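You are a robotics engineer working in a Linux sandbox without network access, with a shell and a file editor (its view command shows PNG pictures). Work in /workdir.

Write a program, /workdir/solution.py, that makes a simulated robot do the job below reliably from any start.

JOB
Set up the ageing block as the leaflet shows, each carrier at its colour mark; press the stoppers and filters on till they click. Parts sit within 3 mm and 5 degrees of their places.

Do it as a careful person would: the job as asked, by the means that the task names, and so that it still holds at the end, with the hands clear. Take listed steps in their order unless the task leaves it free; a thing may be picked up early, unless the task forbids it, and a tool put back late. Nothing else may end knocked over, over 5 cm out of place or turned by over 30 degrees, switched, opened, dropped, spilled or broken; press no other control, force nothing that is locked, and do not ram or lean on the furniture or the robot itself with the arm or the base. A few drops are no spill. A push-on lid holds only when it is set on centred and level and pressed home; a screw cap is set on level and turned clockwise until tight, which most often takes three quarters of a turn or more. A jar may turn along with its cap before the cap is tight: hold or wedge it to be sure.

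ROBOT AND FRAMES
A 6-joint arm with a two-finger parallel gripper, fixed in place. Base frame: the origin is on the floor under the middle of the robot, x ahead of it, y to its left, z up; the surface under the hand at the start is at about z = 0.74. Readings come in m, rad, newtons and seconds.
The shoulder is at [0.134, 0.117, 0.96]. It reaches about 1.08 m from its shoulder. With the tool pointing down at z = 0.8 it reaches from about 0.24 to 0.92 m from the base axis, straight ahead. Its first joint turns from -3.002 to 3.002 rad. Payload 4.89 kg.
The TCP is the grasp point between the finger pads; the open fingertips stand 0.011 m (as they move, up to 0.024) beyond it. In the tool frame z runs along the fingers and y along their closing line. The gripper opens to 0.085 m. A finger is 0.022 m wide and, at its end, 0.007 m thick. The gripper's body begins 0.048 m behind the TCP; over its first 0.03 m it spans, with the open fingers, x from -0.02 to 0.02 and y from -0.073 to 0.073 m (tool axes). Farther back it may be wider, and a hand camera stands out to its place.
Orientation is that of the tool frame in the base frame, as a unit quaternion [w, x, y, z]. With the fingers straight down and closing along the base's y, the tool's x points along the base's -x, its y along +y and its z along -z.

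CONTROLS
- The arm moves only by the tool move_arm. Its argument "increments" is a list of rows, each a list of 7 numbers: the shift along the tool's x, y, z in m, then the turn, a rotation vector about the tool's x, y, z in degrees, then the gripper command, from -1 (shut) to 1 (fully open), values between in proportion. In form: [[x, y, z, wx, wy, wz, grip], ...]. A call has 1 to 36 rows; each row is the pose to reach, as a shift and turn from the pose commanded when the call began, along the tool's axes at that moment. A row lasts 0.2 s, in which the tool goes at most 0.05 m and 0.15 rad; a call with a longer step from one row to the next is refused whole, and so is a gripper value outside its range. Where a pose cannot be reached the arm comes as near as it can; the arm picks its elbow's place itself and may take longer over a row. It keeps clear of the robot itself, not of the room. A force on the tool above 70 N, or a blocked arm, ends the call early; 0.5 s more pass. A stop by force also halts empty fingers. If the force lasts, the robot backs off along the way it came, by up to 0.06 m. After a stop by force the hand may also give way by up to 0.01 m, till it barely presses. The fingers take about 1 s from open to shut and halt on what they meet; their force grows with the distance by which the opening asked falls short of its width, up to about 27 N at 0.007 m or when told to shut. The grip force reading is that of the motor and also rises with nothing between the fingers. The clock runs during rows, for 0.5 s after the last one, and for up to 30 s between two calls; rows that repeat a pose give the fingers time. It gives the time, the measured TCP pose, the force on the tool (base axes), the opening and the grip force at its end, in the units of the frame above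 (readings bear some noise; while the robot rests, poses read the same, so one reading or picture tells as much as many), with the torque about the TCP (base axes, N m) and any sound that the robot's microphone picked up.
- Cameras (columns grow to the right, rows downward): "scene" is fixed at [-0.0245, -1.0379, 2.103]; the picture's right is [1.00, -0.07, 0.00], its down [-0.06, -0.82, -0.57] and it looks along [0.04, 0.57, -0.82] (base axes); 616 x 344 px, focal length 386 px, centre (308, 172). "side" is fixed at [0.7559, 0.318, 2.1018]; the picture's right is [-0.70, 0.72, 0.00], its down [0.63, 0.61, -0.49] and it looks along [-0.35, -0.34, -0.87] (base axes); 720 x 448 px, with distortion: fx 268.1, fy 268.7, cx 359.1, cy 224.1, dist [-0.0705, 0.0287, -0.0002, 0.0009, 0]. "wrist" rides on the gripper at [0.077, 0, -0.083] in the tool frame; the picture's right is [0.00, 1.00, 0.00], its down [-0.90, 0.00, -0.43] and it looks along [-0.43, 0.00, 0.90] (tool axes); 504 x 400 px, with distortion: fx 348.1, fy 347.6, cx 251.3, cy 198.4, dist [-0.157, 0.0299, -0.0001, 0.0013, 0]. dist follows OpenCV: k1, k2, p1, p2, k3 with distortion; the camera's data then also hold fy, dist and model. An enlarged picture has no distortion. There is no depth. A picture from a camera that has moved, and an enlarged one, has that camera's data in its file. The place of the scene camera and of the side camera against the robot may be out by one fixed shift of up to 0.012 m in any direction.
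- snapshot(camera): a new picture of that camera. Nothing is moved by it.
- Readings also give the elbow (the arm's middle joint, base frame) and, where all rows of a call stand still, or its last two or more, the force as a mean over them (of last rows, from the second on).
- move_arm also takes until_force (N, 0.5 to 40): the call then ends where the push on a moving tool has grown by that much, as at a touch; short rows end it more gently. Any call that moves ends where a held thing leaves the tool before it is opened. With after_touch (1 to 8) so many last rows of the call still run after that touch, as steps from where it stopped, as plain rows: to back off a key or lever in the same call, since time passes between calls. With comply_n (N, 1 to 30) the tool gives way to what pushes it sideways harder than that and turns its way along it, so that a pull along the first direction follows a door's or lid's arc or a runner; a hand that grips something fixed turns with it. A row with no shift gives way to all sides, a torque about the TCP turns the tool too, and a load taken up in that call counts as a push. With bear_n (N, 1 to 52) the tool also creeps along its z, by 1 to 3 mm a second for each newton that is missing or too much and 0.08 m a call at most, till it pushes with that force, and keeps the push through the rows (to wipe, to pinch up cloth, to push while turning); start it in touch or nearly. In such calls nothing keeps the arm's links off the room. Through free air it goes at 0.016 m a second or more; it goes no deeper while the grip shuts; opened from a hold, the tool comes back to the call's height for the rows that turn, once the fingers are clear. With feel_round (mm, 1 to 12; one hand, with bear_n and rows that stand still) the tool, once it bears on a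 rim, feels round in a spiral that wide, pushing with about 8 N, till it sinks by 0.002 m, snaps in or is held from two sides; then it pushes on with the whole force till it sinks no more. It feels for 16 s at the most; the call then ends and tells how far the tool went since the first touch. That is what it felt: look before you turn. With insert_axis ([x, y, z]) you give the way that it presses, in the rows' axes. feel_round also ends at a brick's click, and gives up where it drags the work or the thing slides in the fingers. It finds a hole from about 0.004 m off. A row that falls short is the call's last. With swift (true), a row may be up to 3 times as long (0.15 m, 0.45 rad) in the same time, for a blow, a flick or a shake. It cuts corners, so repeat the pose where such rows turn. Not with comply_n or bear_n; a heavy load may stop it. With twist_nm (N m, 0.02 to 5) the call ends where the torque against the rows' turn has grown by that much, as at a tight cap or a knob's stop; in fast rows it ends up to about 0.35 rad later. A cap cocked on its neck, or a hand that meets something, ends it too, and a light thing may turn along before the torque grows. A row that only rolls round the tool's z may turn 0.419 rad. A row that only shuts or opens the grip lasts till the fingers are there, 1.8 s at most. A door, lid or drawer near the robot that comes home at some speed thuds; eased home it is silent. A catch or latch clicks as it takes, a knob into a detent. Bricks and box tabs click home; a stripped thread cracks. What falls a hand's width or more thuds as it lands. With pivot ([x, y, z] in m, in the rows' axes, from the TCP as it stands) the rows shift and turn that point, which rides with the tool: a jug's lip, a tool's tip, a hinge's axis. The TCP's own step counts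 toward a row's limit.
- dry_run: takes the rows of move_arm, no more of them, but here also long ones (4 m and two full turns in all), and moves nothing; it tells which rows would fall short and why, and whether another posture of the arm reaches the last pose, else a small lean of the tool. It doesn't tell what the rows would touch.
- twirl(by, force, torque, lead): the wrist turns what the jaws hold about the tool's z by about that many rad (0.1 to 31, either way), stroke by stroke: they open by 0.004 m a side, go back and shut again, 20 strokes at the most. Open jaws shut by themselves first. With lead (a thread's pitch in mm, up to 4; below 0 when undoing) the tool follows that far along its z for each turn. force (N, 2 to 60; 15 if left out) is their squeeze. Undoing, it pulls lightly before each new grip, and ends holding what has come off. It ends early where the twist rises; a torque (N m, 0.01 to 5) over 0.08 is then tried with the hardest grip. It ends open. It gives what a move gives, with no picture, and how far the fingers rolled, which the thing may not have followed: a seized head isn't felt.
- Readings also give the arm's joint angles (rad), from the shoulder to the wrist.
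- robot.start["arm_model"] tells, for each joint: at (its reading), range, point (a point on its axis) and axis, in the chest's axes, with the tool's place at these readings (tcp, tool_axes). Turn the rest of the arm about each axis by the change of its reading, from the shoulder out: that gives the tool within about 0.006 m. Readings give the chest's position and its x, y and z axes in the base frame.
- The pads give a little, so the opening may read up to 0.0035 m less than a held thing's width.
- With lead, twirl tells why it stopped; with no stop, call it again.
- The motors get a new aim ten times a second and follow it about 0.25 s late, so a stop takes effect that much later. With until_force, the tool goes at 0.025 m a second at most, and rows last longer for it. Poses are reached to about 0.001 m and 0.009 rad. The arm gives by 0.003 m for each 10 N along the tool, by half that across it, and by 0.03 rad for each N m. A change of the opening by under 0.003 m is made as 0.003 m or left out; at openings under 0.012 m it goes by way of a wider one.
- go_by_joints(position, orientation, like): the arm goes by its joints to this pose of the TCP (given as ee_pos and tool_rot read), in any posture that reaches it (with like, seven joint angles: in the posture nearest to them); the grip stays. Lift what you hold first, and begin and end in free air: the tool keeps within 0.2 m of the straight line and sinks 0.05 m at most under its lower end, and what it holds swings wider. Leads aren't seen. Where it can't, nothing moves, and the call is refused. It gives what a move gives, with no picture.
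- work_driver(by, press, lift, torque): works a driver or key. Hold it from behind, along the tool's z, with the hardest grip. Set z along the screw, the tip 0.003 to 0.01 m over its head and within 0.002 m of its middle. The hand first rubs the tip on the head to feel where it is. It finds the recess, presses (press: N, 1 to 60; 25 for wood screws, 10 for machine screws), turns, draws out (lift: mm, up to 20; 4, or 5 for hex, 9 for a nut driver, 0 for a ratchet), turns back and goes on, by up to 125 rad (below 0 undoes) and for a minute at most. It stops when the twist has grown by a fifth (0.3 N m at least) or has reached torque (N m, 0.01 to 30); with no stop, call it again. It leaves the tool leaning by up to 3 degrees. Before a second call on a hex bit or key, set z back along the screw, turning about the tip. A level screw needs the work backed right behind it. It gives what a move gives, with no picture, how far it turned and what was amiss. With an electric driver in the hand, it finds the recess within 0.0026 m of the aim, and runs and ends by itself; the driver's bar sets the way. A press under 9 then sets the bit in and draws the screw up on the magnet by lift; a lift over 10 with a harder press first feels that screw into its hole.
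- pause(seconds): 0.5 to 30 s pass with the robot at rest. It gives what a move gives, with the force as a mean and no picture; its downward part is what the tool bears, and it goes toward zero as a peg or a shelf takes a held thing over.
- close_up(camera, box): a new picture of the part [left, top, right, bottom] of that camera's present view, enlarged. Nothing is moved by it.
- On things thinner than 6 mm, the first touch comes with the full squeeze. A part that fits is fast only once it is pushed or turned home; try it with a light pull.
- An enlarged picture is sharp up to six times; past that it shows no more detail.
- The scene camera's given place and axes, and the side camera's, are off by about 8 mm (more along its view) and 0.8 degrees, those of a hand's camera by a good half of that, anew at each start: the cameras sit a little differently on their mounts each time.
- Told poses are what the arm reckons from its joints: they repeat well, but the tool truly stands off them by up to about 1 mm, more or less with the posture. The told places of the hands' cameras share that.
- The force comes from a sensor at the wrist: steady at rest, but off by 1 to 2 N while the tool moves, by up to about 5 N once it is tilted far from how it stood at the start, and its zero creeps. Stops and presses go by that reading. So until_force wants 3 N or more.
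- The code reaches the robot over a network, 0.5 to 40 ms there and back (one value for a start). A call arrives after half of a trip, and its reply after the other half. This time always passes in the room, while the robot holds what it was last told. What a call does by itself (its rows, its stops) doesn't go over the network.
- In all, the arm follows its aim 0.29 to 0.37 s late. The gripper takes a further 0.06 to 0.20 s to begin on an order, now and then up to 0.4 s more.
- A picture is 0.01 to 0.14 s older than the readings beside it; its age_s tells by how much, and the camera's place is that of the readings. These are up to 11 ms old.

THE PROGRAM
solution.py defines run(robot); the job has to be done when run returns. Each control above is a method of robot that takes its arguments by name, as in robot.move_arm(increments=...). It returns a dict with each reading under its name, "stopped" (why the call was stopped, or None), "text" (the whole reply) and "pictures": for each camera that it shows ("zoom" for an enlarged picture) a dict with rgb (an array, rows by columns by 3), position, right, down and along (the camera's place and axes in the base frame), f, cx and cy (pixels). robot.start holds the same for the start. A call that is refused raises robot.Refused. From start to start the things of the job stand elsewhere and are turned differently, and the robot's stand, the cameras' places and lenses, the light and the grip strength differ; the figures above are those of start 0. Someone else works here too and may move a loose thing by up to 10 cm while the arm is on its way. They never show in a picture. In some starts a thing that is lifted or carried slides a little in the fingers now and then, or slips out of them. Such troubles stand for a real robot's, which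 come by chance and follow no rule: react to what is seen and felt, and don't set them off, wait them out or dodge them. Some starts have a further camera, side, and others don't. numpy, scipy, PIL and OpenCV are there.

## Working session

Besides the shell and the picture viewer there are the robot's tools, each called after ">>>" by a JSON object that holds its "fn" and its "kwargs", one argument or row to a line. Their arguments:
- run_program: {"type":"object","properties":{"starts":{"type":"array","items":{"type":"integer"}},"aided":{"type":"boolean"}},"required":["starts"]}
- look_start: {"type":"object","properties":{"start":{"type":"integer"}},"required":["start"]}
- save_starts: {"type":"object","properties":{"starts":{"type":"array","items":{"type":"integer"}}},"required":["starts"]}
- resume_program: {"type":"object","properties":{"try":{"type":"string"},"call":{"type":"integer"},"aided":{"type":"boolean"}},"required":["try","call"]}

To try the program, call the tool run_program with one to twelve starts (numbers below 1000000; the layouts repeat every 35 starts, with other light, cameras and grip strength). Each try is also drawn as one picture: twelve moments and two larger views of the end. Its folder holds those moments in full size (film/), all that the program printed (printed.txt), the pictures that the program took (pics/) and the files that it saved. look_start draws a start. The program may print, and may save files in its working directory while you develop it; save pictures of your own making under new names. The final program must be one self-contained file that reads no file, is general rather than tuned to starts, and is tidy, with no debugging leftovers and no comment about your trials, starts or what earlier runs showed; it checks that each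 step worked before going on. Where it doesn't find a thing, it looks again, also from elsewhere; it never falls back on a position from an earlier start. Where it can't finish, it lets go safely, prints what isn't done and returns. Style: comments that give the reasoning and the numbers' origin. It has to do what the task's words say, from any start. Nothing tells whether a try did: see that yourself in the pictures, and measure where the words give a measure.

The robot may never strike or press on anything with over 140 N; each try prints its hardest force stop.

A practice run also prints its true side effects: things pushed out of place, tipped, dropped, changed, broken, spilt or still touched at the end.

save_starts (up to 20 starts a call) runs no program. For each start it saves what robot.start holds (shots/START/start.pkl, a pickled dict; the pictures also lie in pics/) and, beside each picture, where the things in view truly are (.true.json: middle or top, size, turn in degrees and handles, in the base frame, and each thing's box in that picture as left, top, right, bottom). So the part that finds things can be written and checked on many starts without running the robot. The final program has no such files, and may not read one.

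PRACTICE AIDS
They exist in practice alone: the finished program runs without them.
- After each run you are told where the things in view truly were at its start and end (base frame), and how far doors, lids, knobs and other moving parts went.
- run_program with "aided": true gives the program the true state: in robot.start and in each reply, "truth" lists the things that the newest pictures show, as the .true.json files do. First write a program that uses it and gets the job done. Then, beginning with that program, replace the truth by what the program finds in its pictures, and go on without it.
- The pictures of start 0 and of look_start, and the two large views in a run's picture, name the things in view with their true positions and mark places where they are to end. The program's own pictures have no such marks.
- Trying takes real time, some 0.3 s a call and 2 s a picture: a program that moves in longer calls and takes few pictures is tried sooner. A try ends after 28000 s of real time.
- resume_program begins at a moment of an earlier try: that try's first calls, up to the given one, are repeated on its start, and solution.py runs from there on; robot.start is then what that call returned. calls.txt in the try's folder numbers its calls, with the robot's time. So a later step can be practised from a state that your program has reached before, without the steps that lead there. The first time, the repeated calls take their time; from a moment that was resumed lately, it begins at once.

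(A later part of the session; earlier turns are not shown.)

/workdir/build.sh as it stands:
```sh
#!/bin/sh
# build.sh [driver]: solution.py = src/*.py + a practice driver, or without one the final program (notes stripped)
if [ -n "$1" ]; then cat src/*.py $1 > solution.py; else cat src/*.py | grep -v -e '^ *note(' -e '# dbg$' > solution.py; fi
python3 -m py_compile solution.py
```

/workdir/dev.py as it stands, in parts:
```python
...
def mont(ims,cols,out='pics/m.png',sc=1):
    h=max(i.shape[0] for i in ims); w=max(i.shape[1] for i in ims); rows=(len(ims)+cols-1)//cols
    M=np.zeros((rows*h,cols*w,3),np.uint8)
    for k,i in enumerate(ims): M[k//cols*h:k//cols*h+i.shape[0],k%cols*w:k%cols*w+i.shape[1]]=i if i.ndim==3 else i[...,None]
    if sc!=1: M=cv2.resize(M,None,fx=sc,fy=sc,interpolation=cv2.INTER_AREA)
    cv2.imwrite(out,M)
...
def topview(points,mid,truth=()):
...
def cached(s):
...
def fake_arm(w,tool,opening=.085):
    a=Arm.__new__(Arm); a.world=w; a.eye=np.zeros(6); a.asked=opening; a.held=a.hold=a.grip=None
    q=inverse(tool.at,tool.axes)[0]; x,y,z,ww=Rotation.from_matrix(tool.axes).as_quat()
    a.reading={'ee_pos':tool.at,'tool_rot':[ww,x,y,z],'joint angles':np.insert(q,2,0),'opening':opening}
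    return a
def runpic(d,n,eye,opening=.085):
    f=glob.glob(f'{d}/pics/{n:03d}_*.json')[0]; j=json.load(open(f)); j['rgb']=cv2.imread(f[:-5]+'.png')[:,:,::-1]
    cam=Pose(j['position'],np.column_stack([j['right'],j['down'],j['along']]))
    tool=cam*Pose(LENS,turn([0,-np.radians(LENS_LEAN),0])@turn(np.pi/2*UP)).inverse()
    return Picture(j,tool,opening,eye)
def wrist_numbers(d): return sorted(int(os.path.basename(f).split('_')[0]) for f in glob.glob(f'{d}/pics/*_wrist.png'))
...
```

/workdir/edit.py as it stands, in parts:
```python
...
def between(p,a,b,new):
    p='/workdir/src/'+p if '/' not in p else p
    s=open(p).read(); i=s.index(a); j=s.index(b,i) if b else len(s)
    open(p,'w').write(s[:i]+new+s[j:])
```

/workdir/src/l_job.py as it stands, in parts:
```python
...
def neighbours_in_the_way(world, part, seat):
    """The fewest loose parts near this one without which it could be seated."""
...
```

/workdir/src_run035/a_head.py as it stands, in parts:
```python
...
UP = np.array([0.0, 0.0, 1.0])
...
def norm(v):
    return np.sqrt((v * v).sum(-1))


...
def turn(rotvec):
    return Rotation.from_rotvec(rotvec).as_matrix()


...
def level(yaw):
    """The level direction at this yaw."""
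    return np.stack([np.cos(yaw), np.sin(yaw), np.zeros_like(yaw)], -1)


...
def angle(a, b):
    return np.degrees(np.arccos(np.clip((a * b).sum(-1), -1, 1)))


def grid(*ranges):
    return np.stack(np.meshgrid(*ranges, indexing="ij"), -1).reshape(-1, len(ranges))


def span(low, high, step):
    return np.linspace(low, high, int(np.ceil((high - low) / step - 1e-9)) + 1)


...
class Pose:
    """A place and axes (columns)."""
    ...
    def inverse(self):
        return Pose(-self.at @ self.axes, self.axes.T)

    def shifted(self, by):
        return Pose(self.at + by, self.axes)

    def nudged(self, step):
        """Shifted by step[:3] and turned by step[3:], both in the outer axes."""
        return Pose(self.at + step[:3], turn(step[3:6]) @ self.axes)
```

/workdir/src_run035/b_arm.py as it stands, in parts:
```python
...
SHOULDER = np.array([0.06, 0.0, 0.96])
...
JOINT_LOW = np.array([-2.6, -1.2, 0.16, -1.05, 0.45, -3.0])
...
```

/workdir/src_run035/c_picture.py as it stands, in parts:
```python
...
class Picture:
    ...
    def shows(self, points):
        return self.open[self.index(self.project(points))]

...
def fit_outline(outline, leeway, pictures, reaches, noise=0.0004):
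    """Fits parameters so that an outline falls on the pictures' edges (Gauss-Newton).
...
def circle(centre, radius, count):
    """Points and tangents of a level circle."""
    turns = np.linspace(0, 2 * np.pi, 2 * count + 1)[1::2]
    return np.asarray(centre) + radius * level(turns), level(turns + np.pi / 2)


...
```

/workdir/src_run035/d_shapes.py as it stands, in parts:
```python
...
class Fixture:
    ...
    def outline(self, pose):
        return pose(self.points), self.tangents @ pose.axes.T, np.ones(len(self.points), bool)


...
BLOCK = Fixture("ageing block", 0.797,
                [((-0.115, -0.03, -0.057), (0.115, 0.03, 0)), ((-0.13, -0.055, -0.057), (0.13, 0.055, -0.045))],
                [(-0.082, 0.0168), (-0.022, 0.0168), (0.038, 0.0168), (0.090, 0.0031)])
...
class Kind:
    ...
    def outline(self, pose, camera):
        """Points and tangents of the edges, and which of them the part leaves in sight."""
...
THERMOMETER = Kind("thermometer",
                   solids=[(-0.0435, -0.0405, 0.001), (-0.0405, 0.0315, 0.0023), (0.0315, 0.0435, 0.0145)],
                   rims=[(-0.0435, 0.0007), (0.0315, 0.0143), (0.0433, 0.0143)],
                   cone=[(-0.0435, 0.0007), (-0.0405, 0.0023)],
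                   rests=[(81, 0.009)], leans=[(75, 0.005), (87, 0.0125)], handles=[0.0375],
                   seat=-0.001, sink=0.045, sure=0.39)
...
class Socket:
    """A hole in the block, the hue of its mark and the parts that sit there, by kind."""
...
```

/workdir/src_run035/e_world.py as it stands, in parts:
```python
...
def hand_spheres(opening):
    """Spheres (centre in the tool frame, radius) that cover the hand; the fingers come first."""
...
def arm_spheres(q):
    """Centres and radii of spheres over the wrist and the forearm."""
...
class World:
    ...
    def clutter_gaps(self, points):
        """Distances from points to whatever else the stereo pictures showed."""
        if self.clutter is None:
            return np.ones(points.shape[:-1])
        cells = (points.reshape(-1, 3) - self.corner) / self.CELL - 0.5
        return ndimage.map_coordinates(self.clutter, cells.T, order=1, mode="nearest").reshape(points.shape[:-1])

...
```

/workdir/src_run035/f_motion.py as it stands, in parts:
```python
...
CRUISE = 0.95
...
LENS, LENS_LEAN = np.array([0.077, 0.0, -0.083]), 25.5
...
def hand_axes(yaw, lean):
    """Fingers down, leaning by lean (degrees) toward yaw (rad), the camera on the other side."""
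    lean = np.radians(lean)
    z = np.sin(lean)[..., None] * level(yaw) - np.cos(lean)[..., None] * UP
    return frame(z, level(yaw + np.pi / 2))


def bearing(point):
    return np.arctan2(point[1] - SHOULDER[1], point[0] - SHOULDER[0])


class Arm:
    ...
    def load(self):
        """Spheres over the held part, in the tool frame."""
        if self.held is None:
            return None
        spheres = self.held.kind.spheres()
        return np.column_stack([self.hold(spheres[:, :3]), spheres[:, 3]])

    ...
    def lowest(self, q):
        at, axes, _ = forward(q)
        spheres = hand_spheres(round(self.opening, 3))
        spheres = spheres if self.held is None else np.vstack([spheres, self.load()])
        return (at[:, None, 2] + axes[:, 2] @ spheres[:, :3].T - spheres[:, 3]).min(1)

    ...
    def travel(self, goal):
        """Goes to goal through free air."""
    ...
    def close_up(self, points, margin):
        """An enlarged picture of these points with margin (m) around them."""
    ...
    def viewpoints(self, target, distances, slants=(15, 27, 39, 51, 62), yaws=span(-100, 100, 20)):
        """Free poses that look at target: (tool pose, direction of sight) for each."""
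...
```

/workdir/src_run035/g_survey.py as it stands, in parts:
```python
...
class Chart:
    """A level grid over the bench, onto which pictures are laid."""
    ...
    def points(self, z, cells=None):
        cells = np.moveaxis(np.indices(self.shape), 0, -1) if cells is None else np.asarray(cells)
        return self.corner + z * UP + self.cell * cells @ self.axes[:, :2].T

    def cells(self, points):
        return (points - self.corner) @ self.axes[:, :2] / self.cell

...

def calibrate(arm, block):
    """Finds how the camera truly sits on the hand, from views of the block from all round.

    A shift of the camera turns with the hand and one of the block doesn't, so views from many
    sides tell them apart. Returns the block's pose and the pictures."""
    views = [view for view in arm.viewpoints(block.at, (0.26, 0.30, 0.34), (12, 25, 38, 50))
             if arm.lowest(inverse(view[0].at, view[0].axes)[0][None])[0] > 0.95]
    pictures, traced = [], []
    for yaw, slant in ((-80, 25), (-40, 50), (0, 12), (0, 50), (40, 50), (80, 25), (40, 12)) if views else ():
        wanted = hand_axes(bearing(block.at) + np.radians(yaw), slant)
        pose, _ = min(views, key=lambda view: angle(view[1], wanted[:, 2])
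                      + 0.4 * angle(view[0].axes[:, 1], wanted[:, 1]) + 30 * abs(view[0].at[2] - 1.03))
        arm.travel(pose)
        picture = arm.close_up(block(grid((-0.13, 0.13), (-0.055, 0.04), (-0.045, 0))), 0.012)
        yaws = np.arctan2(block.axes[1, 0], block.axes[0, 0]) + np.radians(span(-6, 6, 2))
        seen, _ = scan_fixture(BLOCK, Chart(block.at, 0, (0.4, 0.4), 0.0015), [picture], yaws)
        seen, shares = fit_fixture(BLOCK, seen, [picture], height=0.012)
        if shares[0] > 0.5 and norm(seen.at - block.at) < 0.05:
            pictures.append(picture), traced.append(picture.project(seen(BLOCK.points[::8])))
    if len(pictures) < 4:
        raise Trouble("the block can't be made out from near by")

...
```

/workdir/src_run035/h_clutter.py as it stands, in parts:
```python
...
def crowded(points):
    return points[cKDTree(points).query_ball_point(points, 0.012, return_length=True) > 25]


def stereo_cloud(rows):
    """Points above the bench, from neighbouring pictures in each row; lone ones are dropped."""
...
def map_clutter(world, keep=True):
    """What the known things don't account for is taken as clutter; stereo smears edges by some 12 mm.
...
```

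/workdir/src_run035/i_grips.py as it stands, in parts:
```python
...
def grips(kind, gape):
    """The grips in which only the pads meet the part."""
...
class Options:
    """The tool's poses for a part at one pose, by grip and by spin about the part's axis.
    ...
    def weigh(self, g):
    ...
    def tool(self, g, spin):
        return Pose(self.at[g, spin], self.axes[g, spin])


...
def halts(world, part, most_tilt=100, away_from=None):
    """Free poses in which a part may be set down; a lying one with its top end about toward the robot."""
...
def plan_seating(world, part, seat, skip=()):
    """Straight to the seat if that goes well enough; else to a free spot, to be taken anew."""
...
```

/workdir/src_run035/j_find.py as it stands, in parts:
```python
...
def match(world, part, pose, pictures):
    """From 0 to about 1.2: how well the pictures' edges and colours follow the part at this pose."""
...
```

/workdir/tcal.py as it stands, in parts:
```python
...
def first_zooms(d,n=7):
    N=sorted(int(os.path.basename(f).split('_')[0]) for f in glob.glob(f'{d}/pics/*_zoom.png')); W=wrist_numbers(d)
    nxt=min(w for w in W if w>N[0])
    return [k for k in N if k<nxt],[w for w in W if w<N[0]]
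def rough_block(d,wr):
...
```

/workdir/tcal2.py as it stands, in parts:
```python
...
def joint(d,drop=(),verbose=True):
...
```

```bash
cd /workdir && cat > tcal3.py <<'E'
from tcal2 import *
d=sys.argv[1]
x=joint(d); eye=x[6:]
Z,wr=first_zooms(d); block,sc=rough_block(d,wr); block=block.nudged(x[:6])
N=sorted(int(os.path.basename(f).split('_')[0]) for f in glob.glob(f'{d}/pics/*.png'))
out=[]
for n in N:
    if n>int(sys.argv[2]): break
    j=json.load(open(glob.glob(f'{d}/pics/{n:03d}_*.json')[0]))
    f=glob.glob(f'{d}/pics/{n:03d}_*.png')[0]
    if 'scene' in f or 'side' in f: continue
    p=runpic(d,n,eye)
    vis=p.shows(block(BLOCK.points)).mean()
    if vis<0.4: continue
    y,dev,sh=fit_outline(lambda y,_:BLOCK.outline(block.nudged(y)),[.005,.005,.005,0,0,.05],[p],(.005,.003,.0015,.001))
    if sh[0]>.6:
        loc=y[:3]@p.camera.axes*1000
        print(n,f[-9:-4],'vis %.2f share %.2f dist %.3f slant %.0f'%(vis,sh[0],norm(block.at-p.camera.at),angle(p.camera.axis,-UP)),'off world',(y[:3]*1000).round(1),'cam',loc.round(1),'yaw %.2f'%np.degrees(y[5]),'age',j['age_s'])
E
python3 tcal3.py runs/035_start77 420
```

```text
035_start77 eye [-6.7 -0.  -7.1] [-0.23  0.38 -0.33] block [ 0.6875 -0.2615  0.7964] rms px [0.2 0.4 0.3 0.3 0.4 0.2 0.1] shares [1.   0.99 1.   0.98 0.99 1.   1.  ] fine [-1.9 -0.9  0.2]
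2 wrist vis 0.64 share 0.99 dist 0.615 slant 38 off world [3.3 1.9 0.5] cam [1.5 3.1 1.8] yaw 0.17 age 0.028
4 wrist vis 1.00 share 0.99 dist 0.548 slant 38 off world [-0.1  1.5  1.1] cam [ 1.3  0.1 -1.3] yaw 0.08 age 0.026
14 wrist vis 0.47 share 1.00 dist 0.427 slant 33 off world [ 0.9 -1.   0.6] cam [-0.8  1.2  0.1] yaw 0.01 age 0.027
16 wrist vis 0.56 share 1.00 dist 0.411 slant 33 off world [-0.5 -0.7 -1. ] cam [-0.8 -0.6  0.7] yaw 0.07 age 0.027
18 wrist vis 0.49 share 1.00 dist 0.430 slant 33 off world [-2.7 -0.1  2.4] cam [-1.5 -0.6 -3.3] yaw 0.07 age 0.049
30 wrist vis 0.50 share 0.99 dist 0.548 slant 27 off world [-2.8  3.8  3.3] cam [ 0.3 -2.8 -5.1] yaw 0.05 age 0.045
32 wrist vis 0.83 share 0.99 dist 0.496 slant 27 off world [-2.3  3.   4.1] cam [ 1.1 -1.4 -5.3] yaw 0.01 age 0.045
34 wrist vis 1.00 share 1.00 dist 0.478 slant 27 off world [0.3 2.1 0.2] cam [ 2.1 -0.4 -0.4] yaw -0.01 age 0.035
37 wrist vis 0.83 share 1.00 dist 0.493 slant 27 off world [ 2.2  1.5 -1.4] cam [1.8 1.1 2.1] yaw -0.07 age 0.035
39 wrist vis 0.45 share 0.99 dist 0.543 slant 26 off world [1.8 3.2 0.9] cam [3.  2.4 0.2] yaw 0.05 age 0.035
44 _zoom vis 1.00 share 1.00 dist 0.349 slant 35 off world [-0.1 -0.1 -0. ] cam [-0.1  0.1  0.1] yaw 0.00 age 0.044
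46 _zoom vis 1.00 share 0.99 dist 0.349 slant 60 off world [ 0.3  0.1 -0.1] cam [ 0.3 -0.1  0.1] yaw 0.16 age 0.033
48 _zoom vis 1.00 share 1.00 dist 0.348 slant 22 off world [-0.4 -0.1  0.4] cam [-0.2 -0.1 -0.5] yaw -0.06 age 0.036
51 _zoom vis 1.00 share 0.98 dist 0.346 slant 60 off world [ 0.3  0.  -0.5] cam [ 0.1 -0.3  0.4] yaw 0.09 age 0.026
53 _zoom vis 1.00 share 0.99 dist 0.345 slant 60 off world [0.1 0.2 0. ] cam [0.2 0.1 0.1] yaw 0.12 age 0.04
56 _zoom vis 1.00 share 1.00 dist 0.345 slant 35 off world [ 0.  -0.2  0.3] cam [-0.1  0.1 -0.3] yaw 0.02 age 0.02
58 _zoom vis 1.00 share 1.00 dist 0.347 slant 22 off world [-0.1 -0.   0.1] cam [ 0.  -0.  -0.1] yaw 0.00 age 0.034
69 wrist vis 0.49 share 1.00 dist 0.426 slant 33 off world [ 1.2 -1.3 -1. ] cam [-1.1  0.7  1.6] yaw -0.03 age 0.027
71 wrist vis 0.55 share 1.00 dist 0.411 slant 33 off world [-0.6 -0.9 -0.9] cam [-1.  -0.7  0.7] yaw 0.09 age 0.026
73 wrist vis 0.49 share 1.00 dist 0.431 slant 33 off world [-3.6 -1.   4.2] cam [-2.7  0.2 -4.9] yaw 0.06 age 0.026
85 wrist vis 0.41 share 0.99 dist 0.549 slant 27 off world [-2.1  3.8  2.2] cam [ 0.8 -2.9 -3.9] yaw 0.03 age 0.034
87 wrist vis 0.84 share 1.00 dist 0.498 slant 27 off world [-2.1  2.8  3.7] cam [ 1.1 -1.4 -4.8] yaw -0.01 age 0.024
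89 wrist vis 1.00 share 1.00 dist 0.477 slant 27 off world [0.1 2.1 0.3] cam [ 1.9 -0.5 -0.6] yaw -0.02 age 0.024
92 wrist vis 0.84 share 1.00 dist 0.494 slant 27 off world [ 1.6  2.1 -0.1] cam [2.3 1.1 0.7] yaw -0.09 age 0.035
94 wrist vis 0.56 share 1.00 dist 0.541 slant 27 off world [ 2.6  2.1 -0.3] cam [1.9 2.4 1.5] yaw 0.05 age 0.025
101 _zoom vis 0.57 share 0.99 dist 0.335 slant 49 off world [-1.1 -1.   0.4] cam [ 0.2 -0.6 -1.4] yaw 0.22 age 0.021
183 _zoom vis 0.82 share 0.96 dist 0.265 slant 56 off world [-0.3  0.1 -0.7] cam [-0.1 -0.8  0.2] yaw 0.09 age 0.051
184 _zoom vis 0.49 share 0.97 dist 0.265 slant 56 off world [-0.5 -0.1 -0.6] cam [-0.3 -0.7  0.1] yaw 0.06 age 0.029
196 _zoom vis 0.56 share 0.85 dist 0.289 slant 49 off world [-0.3  0.4 -0.1] cam [ 0.3 -0.4 -0.2] yaw 0.07 age 0.038
198 _zoom vis 0.44 share 0.89 dist 0.272 slant 49 off world [1.2 0.7 0. ] cam [-0.6  0.9  0.9] yaw 0.07 age 0.049
214 _zoom vis 0.56 share 0.99 dist 0.223 slant 25 off world [-0.7 -1.5 -0.2] cam [-1.6 -0.1  0.2] yaw -0.14 age 0.044
226 _zoom vis 0.56 share 0.98 dist 0.256 slant 48 off world [-1.2 -0.6 -0.3] cam [-1.1  0.3  0.8] yaw 0.12 age 0.041
228 _zoom vis 0.43 share 0.99 dist 0.200 slant 49 off world [-0.3 -1.8 -0.6] cam [-1.8 -0.2  0.6] yaw 0.10 age 0.02
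266 _zoom vis 0.51 share 0.99 dist 0.197 slant 63 off world [ 1.1 -1.5 -0.2] cam [-1.9 -0.3 -0. ] yaw 0.17 age 0.027
267 _zoom vis 0.62 share 1.00 dist 0.197 slant 63 off world [ 1.1 -1.7 -0.2] cam [-2.  -0.3 -0.1] yaw 0.25 age 0.044
279 _zoom vis 0.72 share 0.98 dist 0.226 slant 49 off world [ 0.9 -1.2  0.1] cam [-1.5  0.1 -0.1] yaw 0.13 age 0.023
281 _zoom vis 0.73 share 0.97 dist 0.226 slant 49 off world [-1.  -0.8  0. ] cam [-1.3 -0.1 -0.2] yaw 0.05 age 0.036
349 _zoom vis 0.79 share 0.73 dist 0.255 slant 26 off world [-0.6 -0.1  0.1] cam [-0.4 -0.3 -0.3] yaw -0.08 age 0.046
350 _zoom vis 0.69 share 0.86 dist 0.255 slant 26 off world [-0.5 -0.3 -0.2] cam [-0.5 -0.3  0.1] yaw -0.03 age 0.029
361 _zoom vis 0.90 share 0.88 dist 0.256 slant 49 off world [-0.6  0.1 -0. ] cam [-0.3 -0.4 -0.3] yaw 0.05 age 0.047
364 _zoom vis 0.92 share 0.87 dist 0.256 slant 49 off world [ 0.8 -0.3  0. ] cam [-0.7  0.3  0.3] yaw 0.14 age 0.046
378 _zoom vis 0.56 share 0.89 dist 0.337 slant 25 off world [ 0.1 -1.1 -0.3] cam [-1.1 -0.4  0.1] yaw 0.15 age 0.051
390 _zoom vis 0.51 share 0.89 dist 0.246 slant 49 off world [ 0.8 -1.7 -0.2] cam [-1.5 -0.9 -0.7] yaw 0.12 age 0.035
408 _zoom vis 0.44 share 0.73 dist 0.339 slant 26 off world [ 0.4 -0.1 -0.5] cam [-0.3  0.   0.6] yaw -0.04 age 0.041
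409 _zoom vis 0.76 share 0.88 dist 0.340 slant 26 off world [ 0.1 -0.5  0. ] cam [-0.4 -0.2 -0.1] yaw 0.09 age 0.049
420 _zoom vis 0.75 share 0.84 dist 0.250 slant 48 off world [ 1.  -1.1  0.3] cam [-1.4 -0.1 -0.5] yaw 0.13 age 0.041
```

```bash
cd /workdir && python3 - <<'E'
from edit import *
between('g_survey.py','def calibrate(arm, block):','        arm.travel(pose)\n        picture = arm.close_up(block(grid((-0.13',
'''def views_round(arm, block):
    """Tool poses that show the block from all round, from near and far, with the hand kept high."""
    views = [view for view in arm.viewpoints(block.at, span(0.26, 0.46, 0.04), (12, 25, 38, 50))
             if arm.lowest(inverse(view[0].at, view[0].axes)[0][None])[0] > CRUISE]
    wishes = ((-80, 25, 0.26), (-40, 50, 0.46), (-40, 25, 0.26), (0, 25, 0.46), (0, 12, 0.26),
              (0, 50, 0.34), (40, 50, 0.46), (40, 25, 0.26), (80, 25, 0.26), (80, 38, 0.46))
    for yaw, slant, distance in wishes if views else ():
        wanted = hand_axes(bearing(block.at) + np.radians(yaw), slant)
        yield min(views, key=lambda view: angle(view[1], wanted[:, 2]) + 0.4 * angle(view[0].axes[:, 1], wanted[:, 1])
                  + 200 * abs(norm(view[0](LENS) - block.at) - distance))[0]


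def calibrate(arm, block):
    """Finds how the camera truly sits on the hand. Returns the block's pose and the pictures.

    A shift of the camera turns with the hand and one of the block doesn't, so views from many
    sides tell them apart; near and far views tell a shift of the camera from a turn of it."""
    pictures, traced = [], []
    for pose in views_round(arm, block):
''')
E
sed -n '/^def views_round/,/^    def seen_as/p' src/g_survey.py
cat > tcal4.py <<'E'
from dev import *
def old(arm,block):
    views=[v for v in arm.viewpoints(block.at,(0.26,0.30,0.34),(12,25,38,50)) if arm.lowest(inverse(v[0].at,v[0].axes)[0][None])[0]>0.95]
    for yaw,slant in ((-80,25),(-40,50),(0,12),(0,50),(40,50),(80,25),(40,12)):
        wanted=hand_axes(bearing(block.at)+np.radians(yaw),slant)
        yield min(views,key=lambda view:angle(view[1],wanted[:,2])+0.4*angle(view[0].axes[:,1],wanted[:,1])+30*abs(view[0].at[2]-1.03))[0]
CAM=Pose(LENS,turn([0,-np.radians(LENS_LEAN),0])@turn(np.pi/2*UP))
def err(block,tools):
    "rms error at 0.13 m for per-view errors of 0.4 mm / 0.08 deg, least squares on pixels"
    pts=block(BLOCK.points[::8]); cams=[t*CAM for t in tools]
    def pix(x,ns):
        out=[]
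        for c,n in zip(cams,ns):
            cc=(c*Pose(x[6:9],turn(x[9:]))).nudged(n); p=cc.inverse()(block.nudged(x[:6])(BLOCK.points[::8])); out.append((p[:,:2]/p[:,2:]*norm(c.at-block.at)/.0004).ravel()*1.5)
        return np.concatenate(out)
    Z=np.zeros((len(cams),6)); p0=pix(np.zeros(12),Z); J=np.column_stack([(pix(1e-6*e,Z)-p0)/1e-6 for e in np.eye(12)])
    lee=np.array([0.02,0.02,0.0005,1e-5,1e-5,0.1,0.005,0.005,0.012,0.01,0.01,0.01]); S=np.linalg.solve(J.T@J+np.diag(lee**-2.),J.T)
    rng=np.random.default_rng(0); E=[]
    for _ in range(30):
        x=S@(pix(np.zeros(12),rng.normal(0,[.0004]*3+[.0014]*3,Z.shape))-p0); E.append(norm((Pose(x[6:9],turn(x[9:]))([0,0,.13]))[:2]))
    return np.sqrt(np.mean(np.square(E)))*1000
for s in range(35):
    w,cloud=cached(s); block=w.fixtures[BLOCK]; w.parts=[]; w.fixtures={BLOCK:block}; w.cloud=cloud; map_clutter(w)
    a=fake_arm(w,Pose([.5,0,1.05],hand_axes(0.,0.)))
    o,n=list(old(a,block)),list(views_round(a,block))
    D=lambda T:' '.join('%d'%round(100*norm(t(LENS)-block.at)) for t in T)
    print(s,'old',D(o),'%.2f'%err(block,o),'| new',D(n),'%.2f'%err(block,n),flush=True)
E
python3 tcal4.py
```

```text
def views_round(arm, block):
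    """Tool poses that show the block from all round, from near and far, with the hand kept high."""
    views = [view for view in arm.viewpoints(block.at, span(0.26, 0.46, 0.04), (12, 25, 38, 50))
             if arm.lowest(inverse(view[0].at, view[0].axes)[0][None])[0] > CRUISE]
    wishes = ((-80, 25, 0.26), (-40, 50, 0.46), (-40, 25, 0.26), (0, 25, 0.46), (0, 12, 0.26),
              (0, 50, 0.34), (40, 50, 0.46), (40, 25, 0.26), (80, 25, 0.26), (80, 38, 0.46))
    for yaw, slant, distance in wishes if views else ():
        wanted = hand_axes(bearing(block.at) + np.radians(yaw), slant)
        yield min(views, key=lambda view: angle(view[1], wanted[:, 2]) + 0.4 * angle(view[0].axes[:, 1], wanted[:, 1])
                  + 200 * abs(norm(view[0](LENS) - block.at) - distance))[0]


def calibrate(arm, block):
    """Finds how the camera truly sits on the hand. Returns the block's pose and the pictures.

    A shift of the camera turns with the hand and one of the block doesn't, so views from many
    sides tell them apart; near and far views tell a shift of the camera from a turn of it."""
    pictures, traced = [], []
    for pose in views_round(arm, block):
        arm.travel(pose)
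        picture = arm.close_up(block(grid((-0.13, 0.13), (-0.055, 0.04), (-0.045, 0))), 0.012)
        yaws = np.arctan2(block.axes[1, 0], block.axes[0, 0]) + np.radians(span(-6, 6, 2))
        seen, _ = scan_fixture(BLOCK, Chart(block.at, 0, (0.4, 0.4), 0.0015), [picture], yaws)
        seen, shares = fit_fixture(BLOCK, seen, [picture], height=0.012)
        if shares[0] > 0.5 and norm(seen.at - block.at) < 0.05:
            pictures.append(picture), traced.append(picture.project(seen(BLOCK.points[::8])))
    if len(pictures) < 4:
        raise Trouble("the block can't be made out from near by")

    def seen_as(x, picture):
0 old 34 34 34 34 34 34 34 1.49 | new 26 46 26 46 26 34 46 26 26 46 0.73
1 old 34 34 34 34 34 34 34 1.46 | new 30 46 30 46 26 34 46 30 30 46 0.86
2 old 34 34 34 34 34 34 34 1.45 | new 26 46 26 46 26 34 46 26 26 46 0.74
3 old 34 34 34 34 34 34 34 1.50 | new 26 46 26 46 26 34 46 26 26 46 0.79
4 old 34 34 34 34 34 34 34 1.34 | new 26 46 26 46 26 34 46 26 26 46 0.76
5 old 34 34 34 34 34 34 34 1.44 | new 26 46 26 46 26 34 46 26 26 46 0.73
6 old 34 34 34 34 34 34 34 1.04 | new 26 46 30 46 26 34 46 30 26 46 0.78
7 old 34 34 34 34 34 34 34 1.41 | new 26 46 26 46 26 34 46 26 26 46 0.73
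8 old 34 34 34 34 34 34 34 1.58 | new 26 46 26 46 26 34 46 26 26 46 0.71
9 old 34 34 34 34 34 34 34 1.49 | new 26 46 26 46 26 34 46 26 26 46 0.73
10 old 34 34 34 34 34 34 34 1.41 | new 26 46 26 46 26 34 46 26 26 46 0.73
11 old 34 34 34 34 34 34 34 1.50 | new 26 46 26 46 26 34 46 26 26 46 0.72
12 old 34 34 34 34 34 34 34 1.47 | new 30 46 30 46 26 34 46 30 30 46 0.85
13 old 34 34 34 34 34 34 34 1.34 | new 30 46 30 46 30 34 46 34 30 46 1.02
14 old 34 34 34 34 34 34 34 1.47 | new 26 46 26 46 26 34 46 26 26 46 0.73
15 old 34 34 34 34 34 34 34 1.51 | new 26 46 26 46 26 34 46 26 26 46 0.72
16 old 34 34 34 34 34 34 34 1.23 | new 26 46 26 46 26 34 46 26 26 46 0.75
17 old 34 34 34 34 34 34 34 1.49 | new 26 46 26 46 26 34 46 26 26 46 0.72
18 old 34 34 34 34 34 34 34 1.49 | new 26 46 26 46 26 34 46 26 26 46 0.73
19 old 34 34 34 34 34 34 34 1.49 | new 26 46 26 46 26 34 46 26 26 42 0.72
20 old 34 34 34 34 34 34 34 1.37 | new 30 46 30 46 26 34 46 30 30 46 0.86
21 old 34 34 34 34 34 34 34 1.42 | new 26 46 26 46 26 34 46 26 26 46 0.74
22 old 34 34 34 34 34 34 34 1.45 | new 26 46 26 46 26 34 46 26 26 46 0.74
23 old 34 34 34 34 34 34 34 1.55 | new 26 46 26 46 26 34 46 26 26 46 0.69
24 old 34 34 34 34 34 34 34 1.49 | new 26 46 26 46 26 34 46 26 26 46 0.73
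25 old 34 34 34 34 34 34 34 1.47 | new 26 46 26 46 26 34 46 26 26 46 0.73
26 old 34 34 34 34 34 34 34 1.51 | new 26 46 26 46 26 34 46 26 26 46 0.72
27 old 34 34 26 34 34 34 30 1.74 | new 26 46 26 46 26 34 46 26 26 42 0.78
28 old 34 34 34 34 34 34 34 1.50 | new 30 46 30 46 26 34 46 30 30 42 0.85
29 old 34 34 34 34 34 34 34 1.48 | new 26 46 26 46 26 34 46 26 26 46 0.73
30 old 34 34 34 34 34 34 34 1.47 | new 30 46 30 46 26 34 46 30 30 46 0.85
31 old 34 34 34 34 34 34 34 1.38 | new 26 46 26 46 26 34 46 26 26 46 0.75
32 old 34 34 34 34 34 34 34 1.26 | new 26 46 26 46 26 34 46 26 26 46 0.75
33 old 34 34 34 34 34 34 34 1.31 | new 30 46 30 46 26 34 46 30 30 46 0.88
34 old 34 34 34 34 34 34 34 1.47 | new 26 46 26 46 26 34 46 26 26 46 0.73
```

```bash
cd /workdir; cat > t44.py <<'E'
import dev
from dev import *
W={}
for s in (9,19):
    w,cloud=cached(s); w.cloud=cloud; map_clutter(w)
    th=[p for p in w.parts if p.kind is THERMOMETER][0]; W[s]=(w,th,th.pose,list(w.parts))
def trial(label,gape,alone):
    out=[]; t=time.time()
    for s,(w,th,p0,allp) in W.items():
        rng=np.random.default_rng(1); cnt=[]; w.gape=gape; w.parts=[th] if alone else allp
        for k in range(10):
            th.pose=p0.shifted(np.array([.003,0,-.001]) if s==9 else 0).nudged(np.r_[rng.normal(0,.001,2),rng.normal(0,.0007),0,0,rng.normal(0,.02)])
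            o=Options(w,th,th.pose,0.05)
            for g in range(len(o.grips)): o.weigh(g)
            cnt.append(int(np.isfinite(o.cost).sum()))
        out.append((s,cnt))
    print(label,out,round(time.time()-t),flush=True)
for alone in (True,False):
    dev.SPINS=np.radians(np.arange(0,360,7.5)); dev.JOINT_LOW[2]=.16
    trial('base',.007,alone); trial('narrow',.0035,alone)
    dev.JOINT_LOW[2]=.1; trial('narrow elbow',.0035,alone); dev.JOINT_LOW[2]=.16
    dev.SPINS=np.radians(np.arange(0,360,3.75)); trial('fine',.007,alone); trial('fine narrow',.0035,alone)
E
time python3 t44.py
```

```text
base [(9, [2, 3, 3, 3, 2, 3, 3, 4, 3, 3]), (19, [16, 7, 9, 8, 6, 7, 8, 23, 14, 8])] 3
narrow [(9, [4, 3, 3, 3, 2, 3, 3, 8, 5, 3]), (19, [20, 9, 10, 10, 8, 8, 8, 28, 15, 10])] 3
narrow elbow [(9, [8, 3, 3, 4, 3, 6, 3, 11, 6, 3]), (19, [21, 11, 14, 13, 9, 10, 9, 30, 17, 13])] 3
fine [(9, [3, 5, 6, 6, 4, 6, 6, 10, 6, 5]), (19, [25, 15, 17, 15, 11, 22, 14, 41, 25, 15])] 4
fine narrow [(9, [7, 5, 6, 6, 4, 8, 8, 24, 10, 5]), (19, [36, 21, 22, 19, 16, 24, 14, 50, 27, 20])] 4
base [(9, [0, 0, 0, 0, 0, 0, 0, 0, 0, 0]), (19, [0, 0, 0, 0, 0, 0, 0, 0, 0, 0])] 5
narrow [(9, [0, 0, 0, 0, 0, 0, 0, 0, 0, 0]), (19, [0, 0, 0, 0, 0, 0, 0, 0, 0, 0])] 5
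narrow elbow [(9, [4, 0, 0, 0, 0, 0, 0, 2, 0, 0]), (19, [0, 0, 0, 0, 0, 0, 0, 0, 0, 0])] 5
fine [(9, [0, 0, 0, 0, 0, 0, 0, 0, 0, 0]), (19, [0, 0, 0, 0, 0, 0, 0, 0, 0, 0])] 8
fine narrow [(9, [0, 0, 0, 0, 0, 0, 0, 0, 0, 0]), (19, [0, 0, 0, 0, 0, 0, 0, 0, 0, 0])] 7
real	0m48.484s
user	0m48.541s
sys	0m0.140s
```

```bash
cd /workdir && cat > t79.py <<'E'
from tcal2 import *
import dev
for d in ('runs/035_start79','runs/034_start44'):
    x=joint(d); Z,wr=first_zooms(d); W=[n for n in wrist_numbers(d) if n>Z[-1]][:16]
    P=[runpic(d,n,x[6:]) for n in W]
    w,_=cached(9); w.cloud=stereo_cloud([P[:9],P[9:]]); map_clutter(w)
    th=[p for p in w.parts if p.kind is THERMOMETER][0]; p0=th.pose; allp=list(w.parts)
    seat=Socket('h',.09).seat(w.fixtures[BLOCK],THERMOMETER); rng=np.random.default_rng(1)
    near=[o for o in allp if o is not th and norm(o.pose.at-th.pose.at)<.25]
    for k in range(5):
        th.pose=p0.shifted(np.array([.003,0,-.001])).nudged(np.r_[rng.normal(0,.001,2),rng.normal(0,.0007),0,0,rng.normal(0,.02)])
        out=[]
        for brush,gape in ((0,.007),(0,.0035),(.016,.0035)):
            w.brush,w.gape=brush,gape
            o=Options(w,th,th.pose,0.05,near)
            for g in range(len(o.grips)): o.weigh(g)
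            gs=sorted({int(g) for g in np.nonzero(np.isfinite(o.cost))[0]})
            out.append((gs,round(plan_seating(w,th,seat,near).cost,1),[str(p) for p in neighbours_in_the_way(w,th,seat)]))
        print(out,len(list(halts(w,th))),flush=True)
E
time python3 t79.py
```

```text
035_start79 eye [ -0.7  -4.4 -10.9] [-0.13 -0.22  1.01] block [ 0.8261 -0.206   0.7972] rms px [0.1 0.3 0.1 0.4 0.6 0.2 0.1] shares [1. 1. 1. 1. 1. 1. 1.] fine [-0.3 -0.2 -0.1]
[([], inf, []), ([271, 721], np.float64(9.0), ['carrier']), ([271, 721], np.float64(9.0), ['carrier'])] 12
[([], inf, []), ([], inf, []), ([], inf, [])] 12
[([], inf, []), ([], inf, []), ([], inf, [])] 12
[([], inf, []), ([], inf, []), ([], inf, [])] 12
[([], inf, []), ([], inf, []), ([], inf, [])] 12
034_start44 eye [-2.  -2.3  2.3] [ 0.28 -0.32  0.22] block [ 0.8254 -0.2067  0.7975] rms px [0.2 0.3 0.1 0.4 0.4 0.3 0.3] shares [1.   1.   1.   1.   0.97 1.   1.  ] fine [ 0.   0.9 -0.2]
[([1000, 1001], np.float64(9.7), ['carrier', 'carrier', 'carrier']), ([271, 721, 1000, 1001], np.float64(9.0), ['carrier']), ([271, 721, 1000, 1001], np.float64(9.0), ['carrier'])] 8
[([1000, 1001, 1002], np.float64(9.5), ['carrier', 'carrier']), ([1000, 1001, 1002], np.float64(9.4), ['carrier', 'carrier']), ([1000, 1001, 1002], np.float64(9.4), ['carrier', 'carrier'])] 8
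[([1000, 1001, 1002], np.float64(9.4), ['carrier', 'carrier']), ([1000, 1001, 1002], np.float64(9.3), ['carrier', 'carrier']), ([1000, 1001, 1002], np.float64(9.3), ['carrier', 'carrier'])] 8
[([1000, 1001, 1002], np.float64(9.5), ['carrier', 'carrier']), ([1000, 1001, 1002], np.float64(9.4), ['carrier', 'carrier']), ([1000, 1001, 1002], np.float64(9.4), ['carrier', 'carrier'])] 8
[([1000, 1001], np.float64(9.6), ['carrier', 'carrier', 'carrier']), ([1000, 1001], np.float64(9.6), ['carrier', 'carrier', 'carrier']), ([1000, 1001], np.float64(9.6), ['carrier', 'carrier', 'carrier'])] 8
real	3m3.891s
user	3m4.998s
sys	0m3.095s
```

```bash
cd /workdir && cat > t79.py <<'E'
from tcal2 import *
ims=[]
for d in ('runs/035_start79','runs/034_start44'):
    x=joint(d); Z,wr=first_zooms(d); W=[n for n in wrist_numbers(d) if n>Z[-1]][:16]
    P=[runpic(d,n,x[6:]) for n in W]
    w,_=cached(9); w.cloud=stereo_cloud([P[:9],P[9:]]); map_clutter(w)
    th=[p for p in w.parts if p.kind is THERMOMETER][0]; p0=th.pose; allp=list(w.parts)
    near=[o for o in allp if o is not th and norm(o.pose.at-th.pose.at)<.25]
    o=Options(w,th,th.pose,0.05,near); im=topview(crowded(w.cloud),bearing(w.fixtures[BLOCK].at))
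    ch=Chart(SHOULDER+0.72*level(bearing(w.fixtures[BLOCK].at)),bearing(w.fixtures[BLOCK].at),(1.0,1.5),0.003)
    for g in (1000,1001,1002):
      for sp in np.flatnonzero(np.isfinite(o.cost[g])):
        q=o.q[g,sp]; t=o.tool(g,sp); sph=hand_spheres(o.grips[g].opened); L,R=arm_spheres(q)
        c=np.vstack([t(sph[:,:3]),L]); r=np.r_[sph[:,3],R]
        for up in (0,.05):
            cl=w.clutter_gaps(c+up*UP)-r; k=cl.argmin(); print(g,sp,up,'clutter %.1f'%(cl[k]*1000),k,len(sph),c[k],r[k])
    for p,rr in zip(c,r):
        i,j=ch.cells(p); cv2.circle(im,(int(ch.shape[1]-1-j),int(ch.shape[0]-1-i)),int(rr/.003),(255,255,255),1)
    ims.append(cv2.resize(im,None,fx=1.5,fy=1.5))
mont(ims,2)
E
time python3 t79.py
```

```text
035_start79 eye [ -0.7  -4.4 -10.9] [-0.13 -0.22  1.01] block [ 0.8261 -0.206   0.7972] rms px [0.1 0.3 0.1 0.4 0.6 0.2 0.1] shares [1. 1. 1. 1. 1. 1. 1.] fine [-0.3 -0.2 -0.1]
1000 7 0 clutter -31.6 58 58 [ 0.7715 -0.3638  0.8335] 0.045
1000 7 0.05 clutter -9.3 58 58 [ 0.7715 -0.3638  0.8335] 0.045
1001 6 0 clutter -16.4 58 58 [ 0.7746 -0.3731  0.868 ] 0.045
1001 6 0.05 clutter 25.6 58 58 [ 0.7746 -0.3731  0.868 ] 0.045
1001 7 0 clutter -33.9 58 58 [ 0.7696 -0.3614  0.8297] 0.045
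1001 7 0.05 clutter -13.8 58 58 [ 0.7696 -0.3614  0.8297] 0.045
1002 6 0 clutter -21.4 58 58 [ 0.7725 -0.3703  0.8645] 0.045
1002 6 0.05 clutter 21.1 58 58 [ 0.7725 -0.3703  0.8645] 0.045
1002 7 0 clutter -36.4 58 58 [ 0.7676 -0.359   0.8258] 0.045
1002 7 0.05 clutter -18.3 58 58 [ 0.7676 -0.359   0.8258] 0.045
034_start44 eye [-2.  -2.3  2.3] [ 0.28 -0.32  0.22] block [ 0.8254 -0.2067  0.7975] rms px [0.2 0.3 0.1 0.4 0.4 0.3 0.3] shares [1.   1.   1.   1.   0.97 1.   1.  ] fine [ 0.   0.9 -0.2]
1000 7 0 clutter 20.4 58 58 [ 0.7715 -0.3638  0.8335] 0.045
1000 7 0.05 clutter 50.3 58 58 [ 0.7715 -0.3638  0.8335] 0.045
1001 6 0 clutter 37.0 42 58 [ 0.9255 -0.529   0.8152] 0.021
1001 6 0.05 clutter 52.0 61 58 [ 0.6979 -0.4999  0.8807] 0.048
1001 7 0 clutter 17.2 58 58 [ 0.7696 -0.3614  0.8297] 0.045
1001 7 0.05 clutter 46.1 58 58 [ 0.7696 -0.3614  0.8297] 0.045
1002 6 0 clutter 34.9 42 58 [ 0.9235 -0.526   0.8117] 0.021
1002 6 0.05 clutter 52.0 61 58 [ 0.696  -0.4972  0.8773] 0.048
1002 7 0 clutter 14.0 58 58 [ 0.7676 -0.359   0.8258] 0.045
1002 7 0.05 clutter 41.9 58 58 [ 0.7676 -0.359   0.8258] 0.045
real	0m14.115s
user	0m15.425s
sys	0m3.103s
```

View /workdir/pics/m.png

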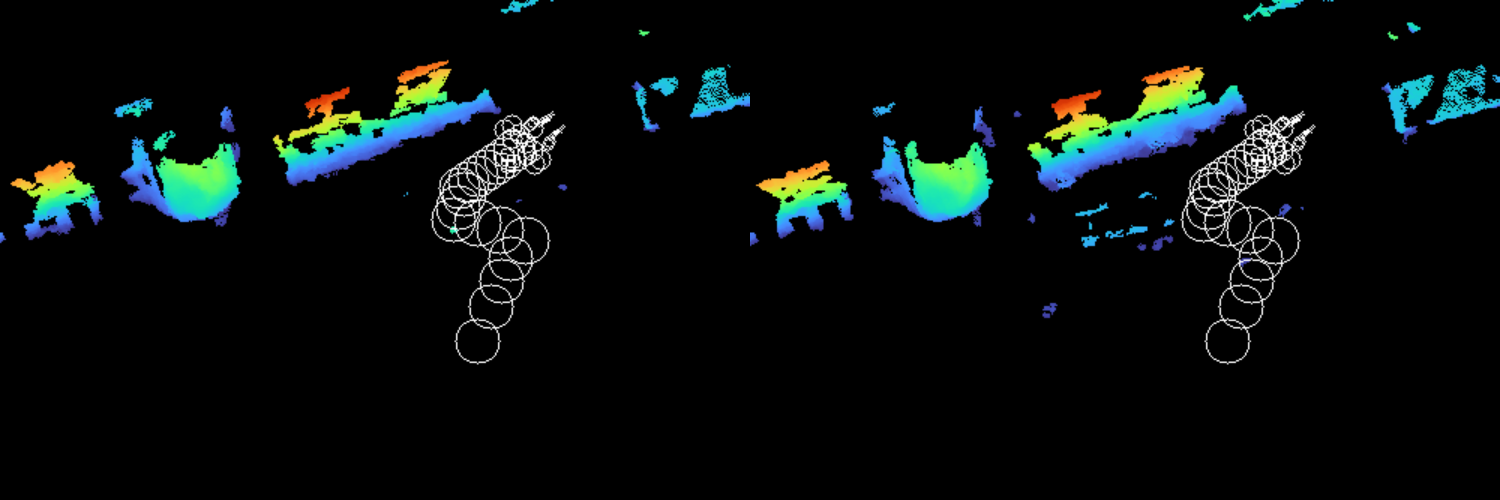

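```bash
cd /workdir && ./build.sh drv/log.py && rm -rf src_run036 && cp -r src src_run036 && cat > calq.py <<'E'
import sys,re,glob,numpy as np
for d in sorted(glob.glob(f'runs/{sys.argv[1]}_*')):
    sh=[];sh2=[]
    for l in open(d+'/log.txt'):
        m=re.match(r'\d+ target \S+ \[([^\]]*)\]',l)
        if m: sh.append(np.linalg.norm([float(v) for v in m.group(1).split()]))
        m=re.match(r'\d+ sits \w+ \[([^\]]*)\] \[([^\]]*)\]',l)
        if m: sh2.append((min(map(float,m.group(1).split())),float(m.group(2).split()[2])))
    sh2=np.array(sh2)
    print(d[5:],'target shift mean %.1f max %.1f'%(np.mean(sh),np.max(sh)),'sits min share mean %.2f'%sh2[:,0].mean(),'dz mean %.1f'%sh2[:,1].mean())
E
echo ok
```

```text
ok
```

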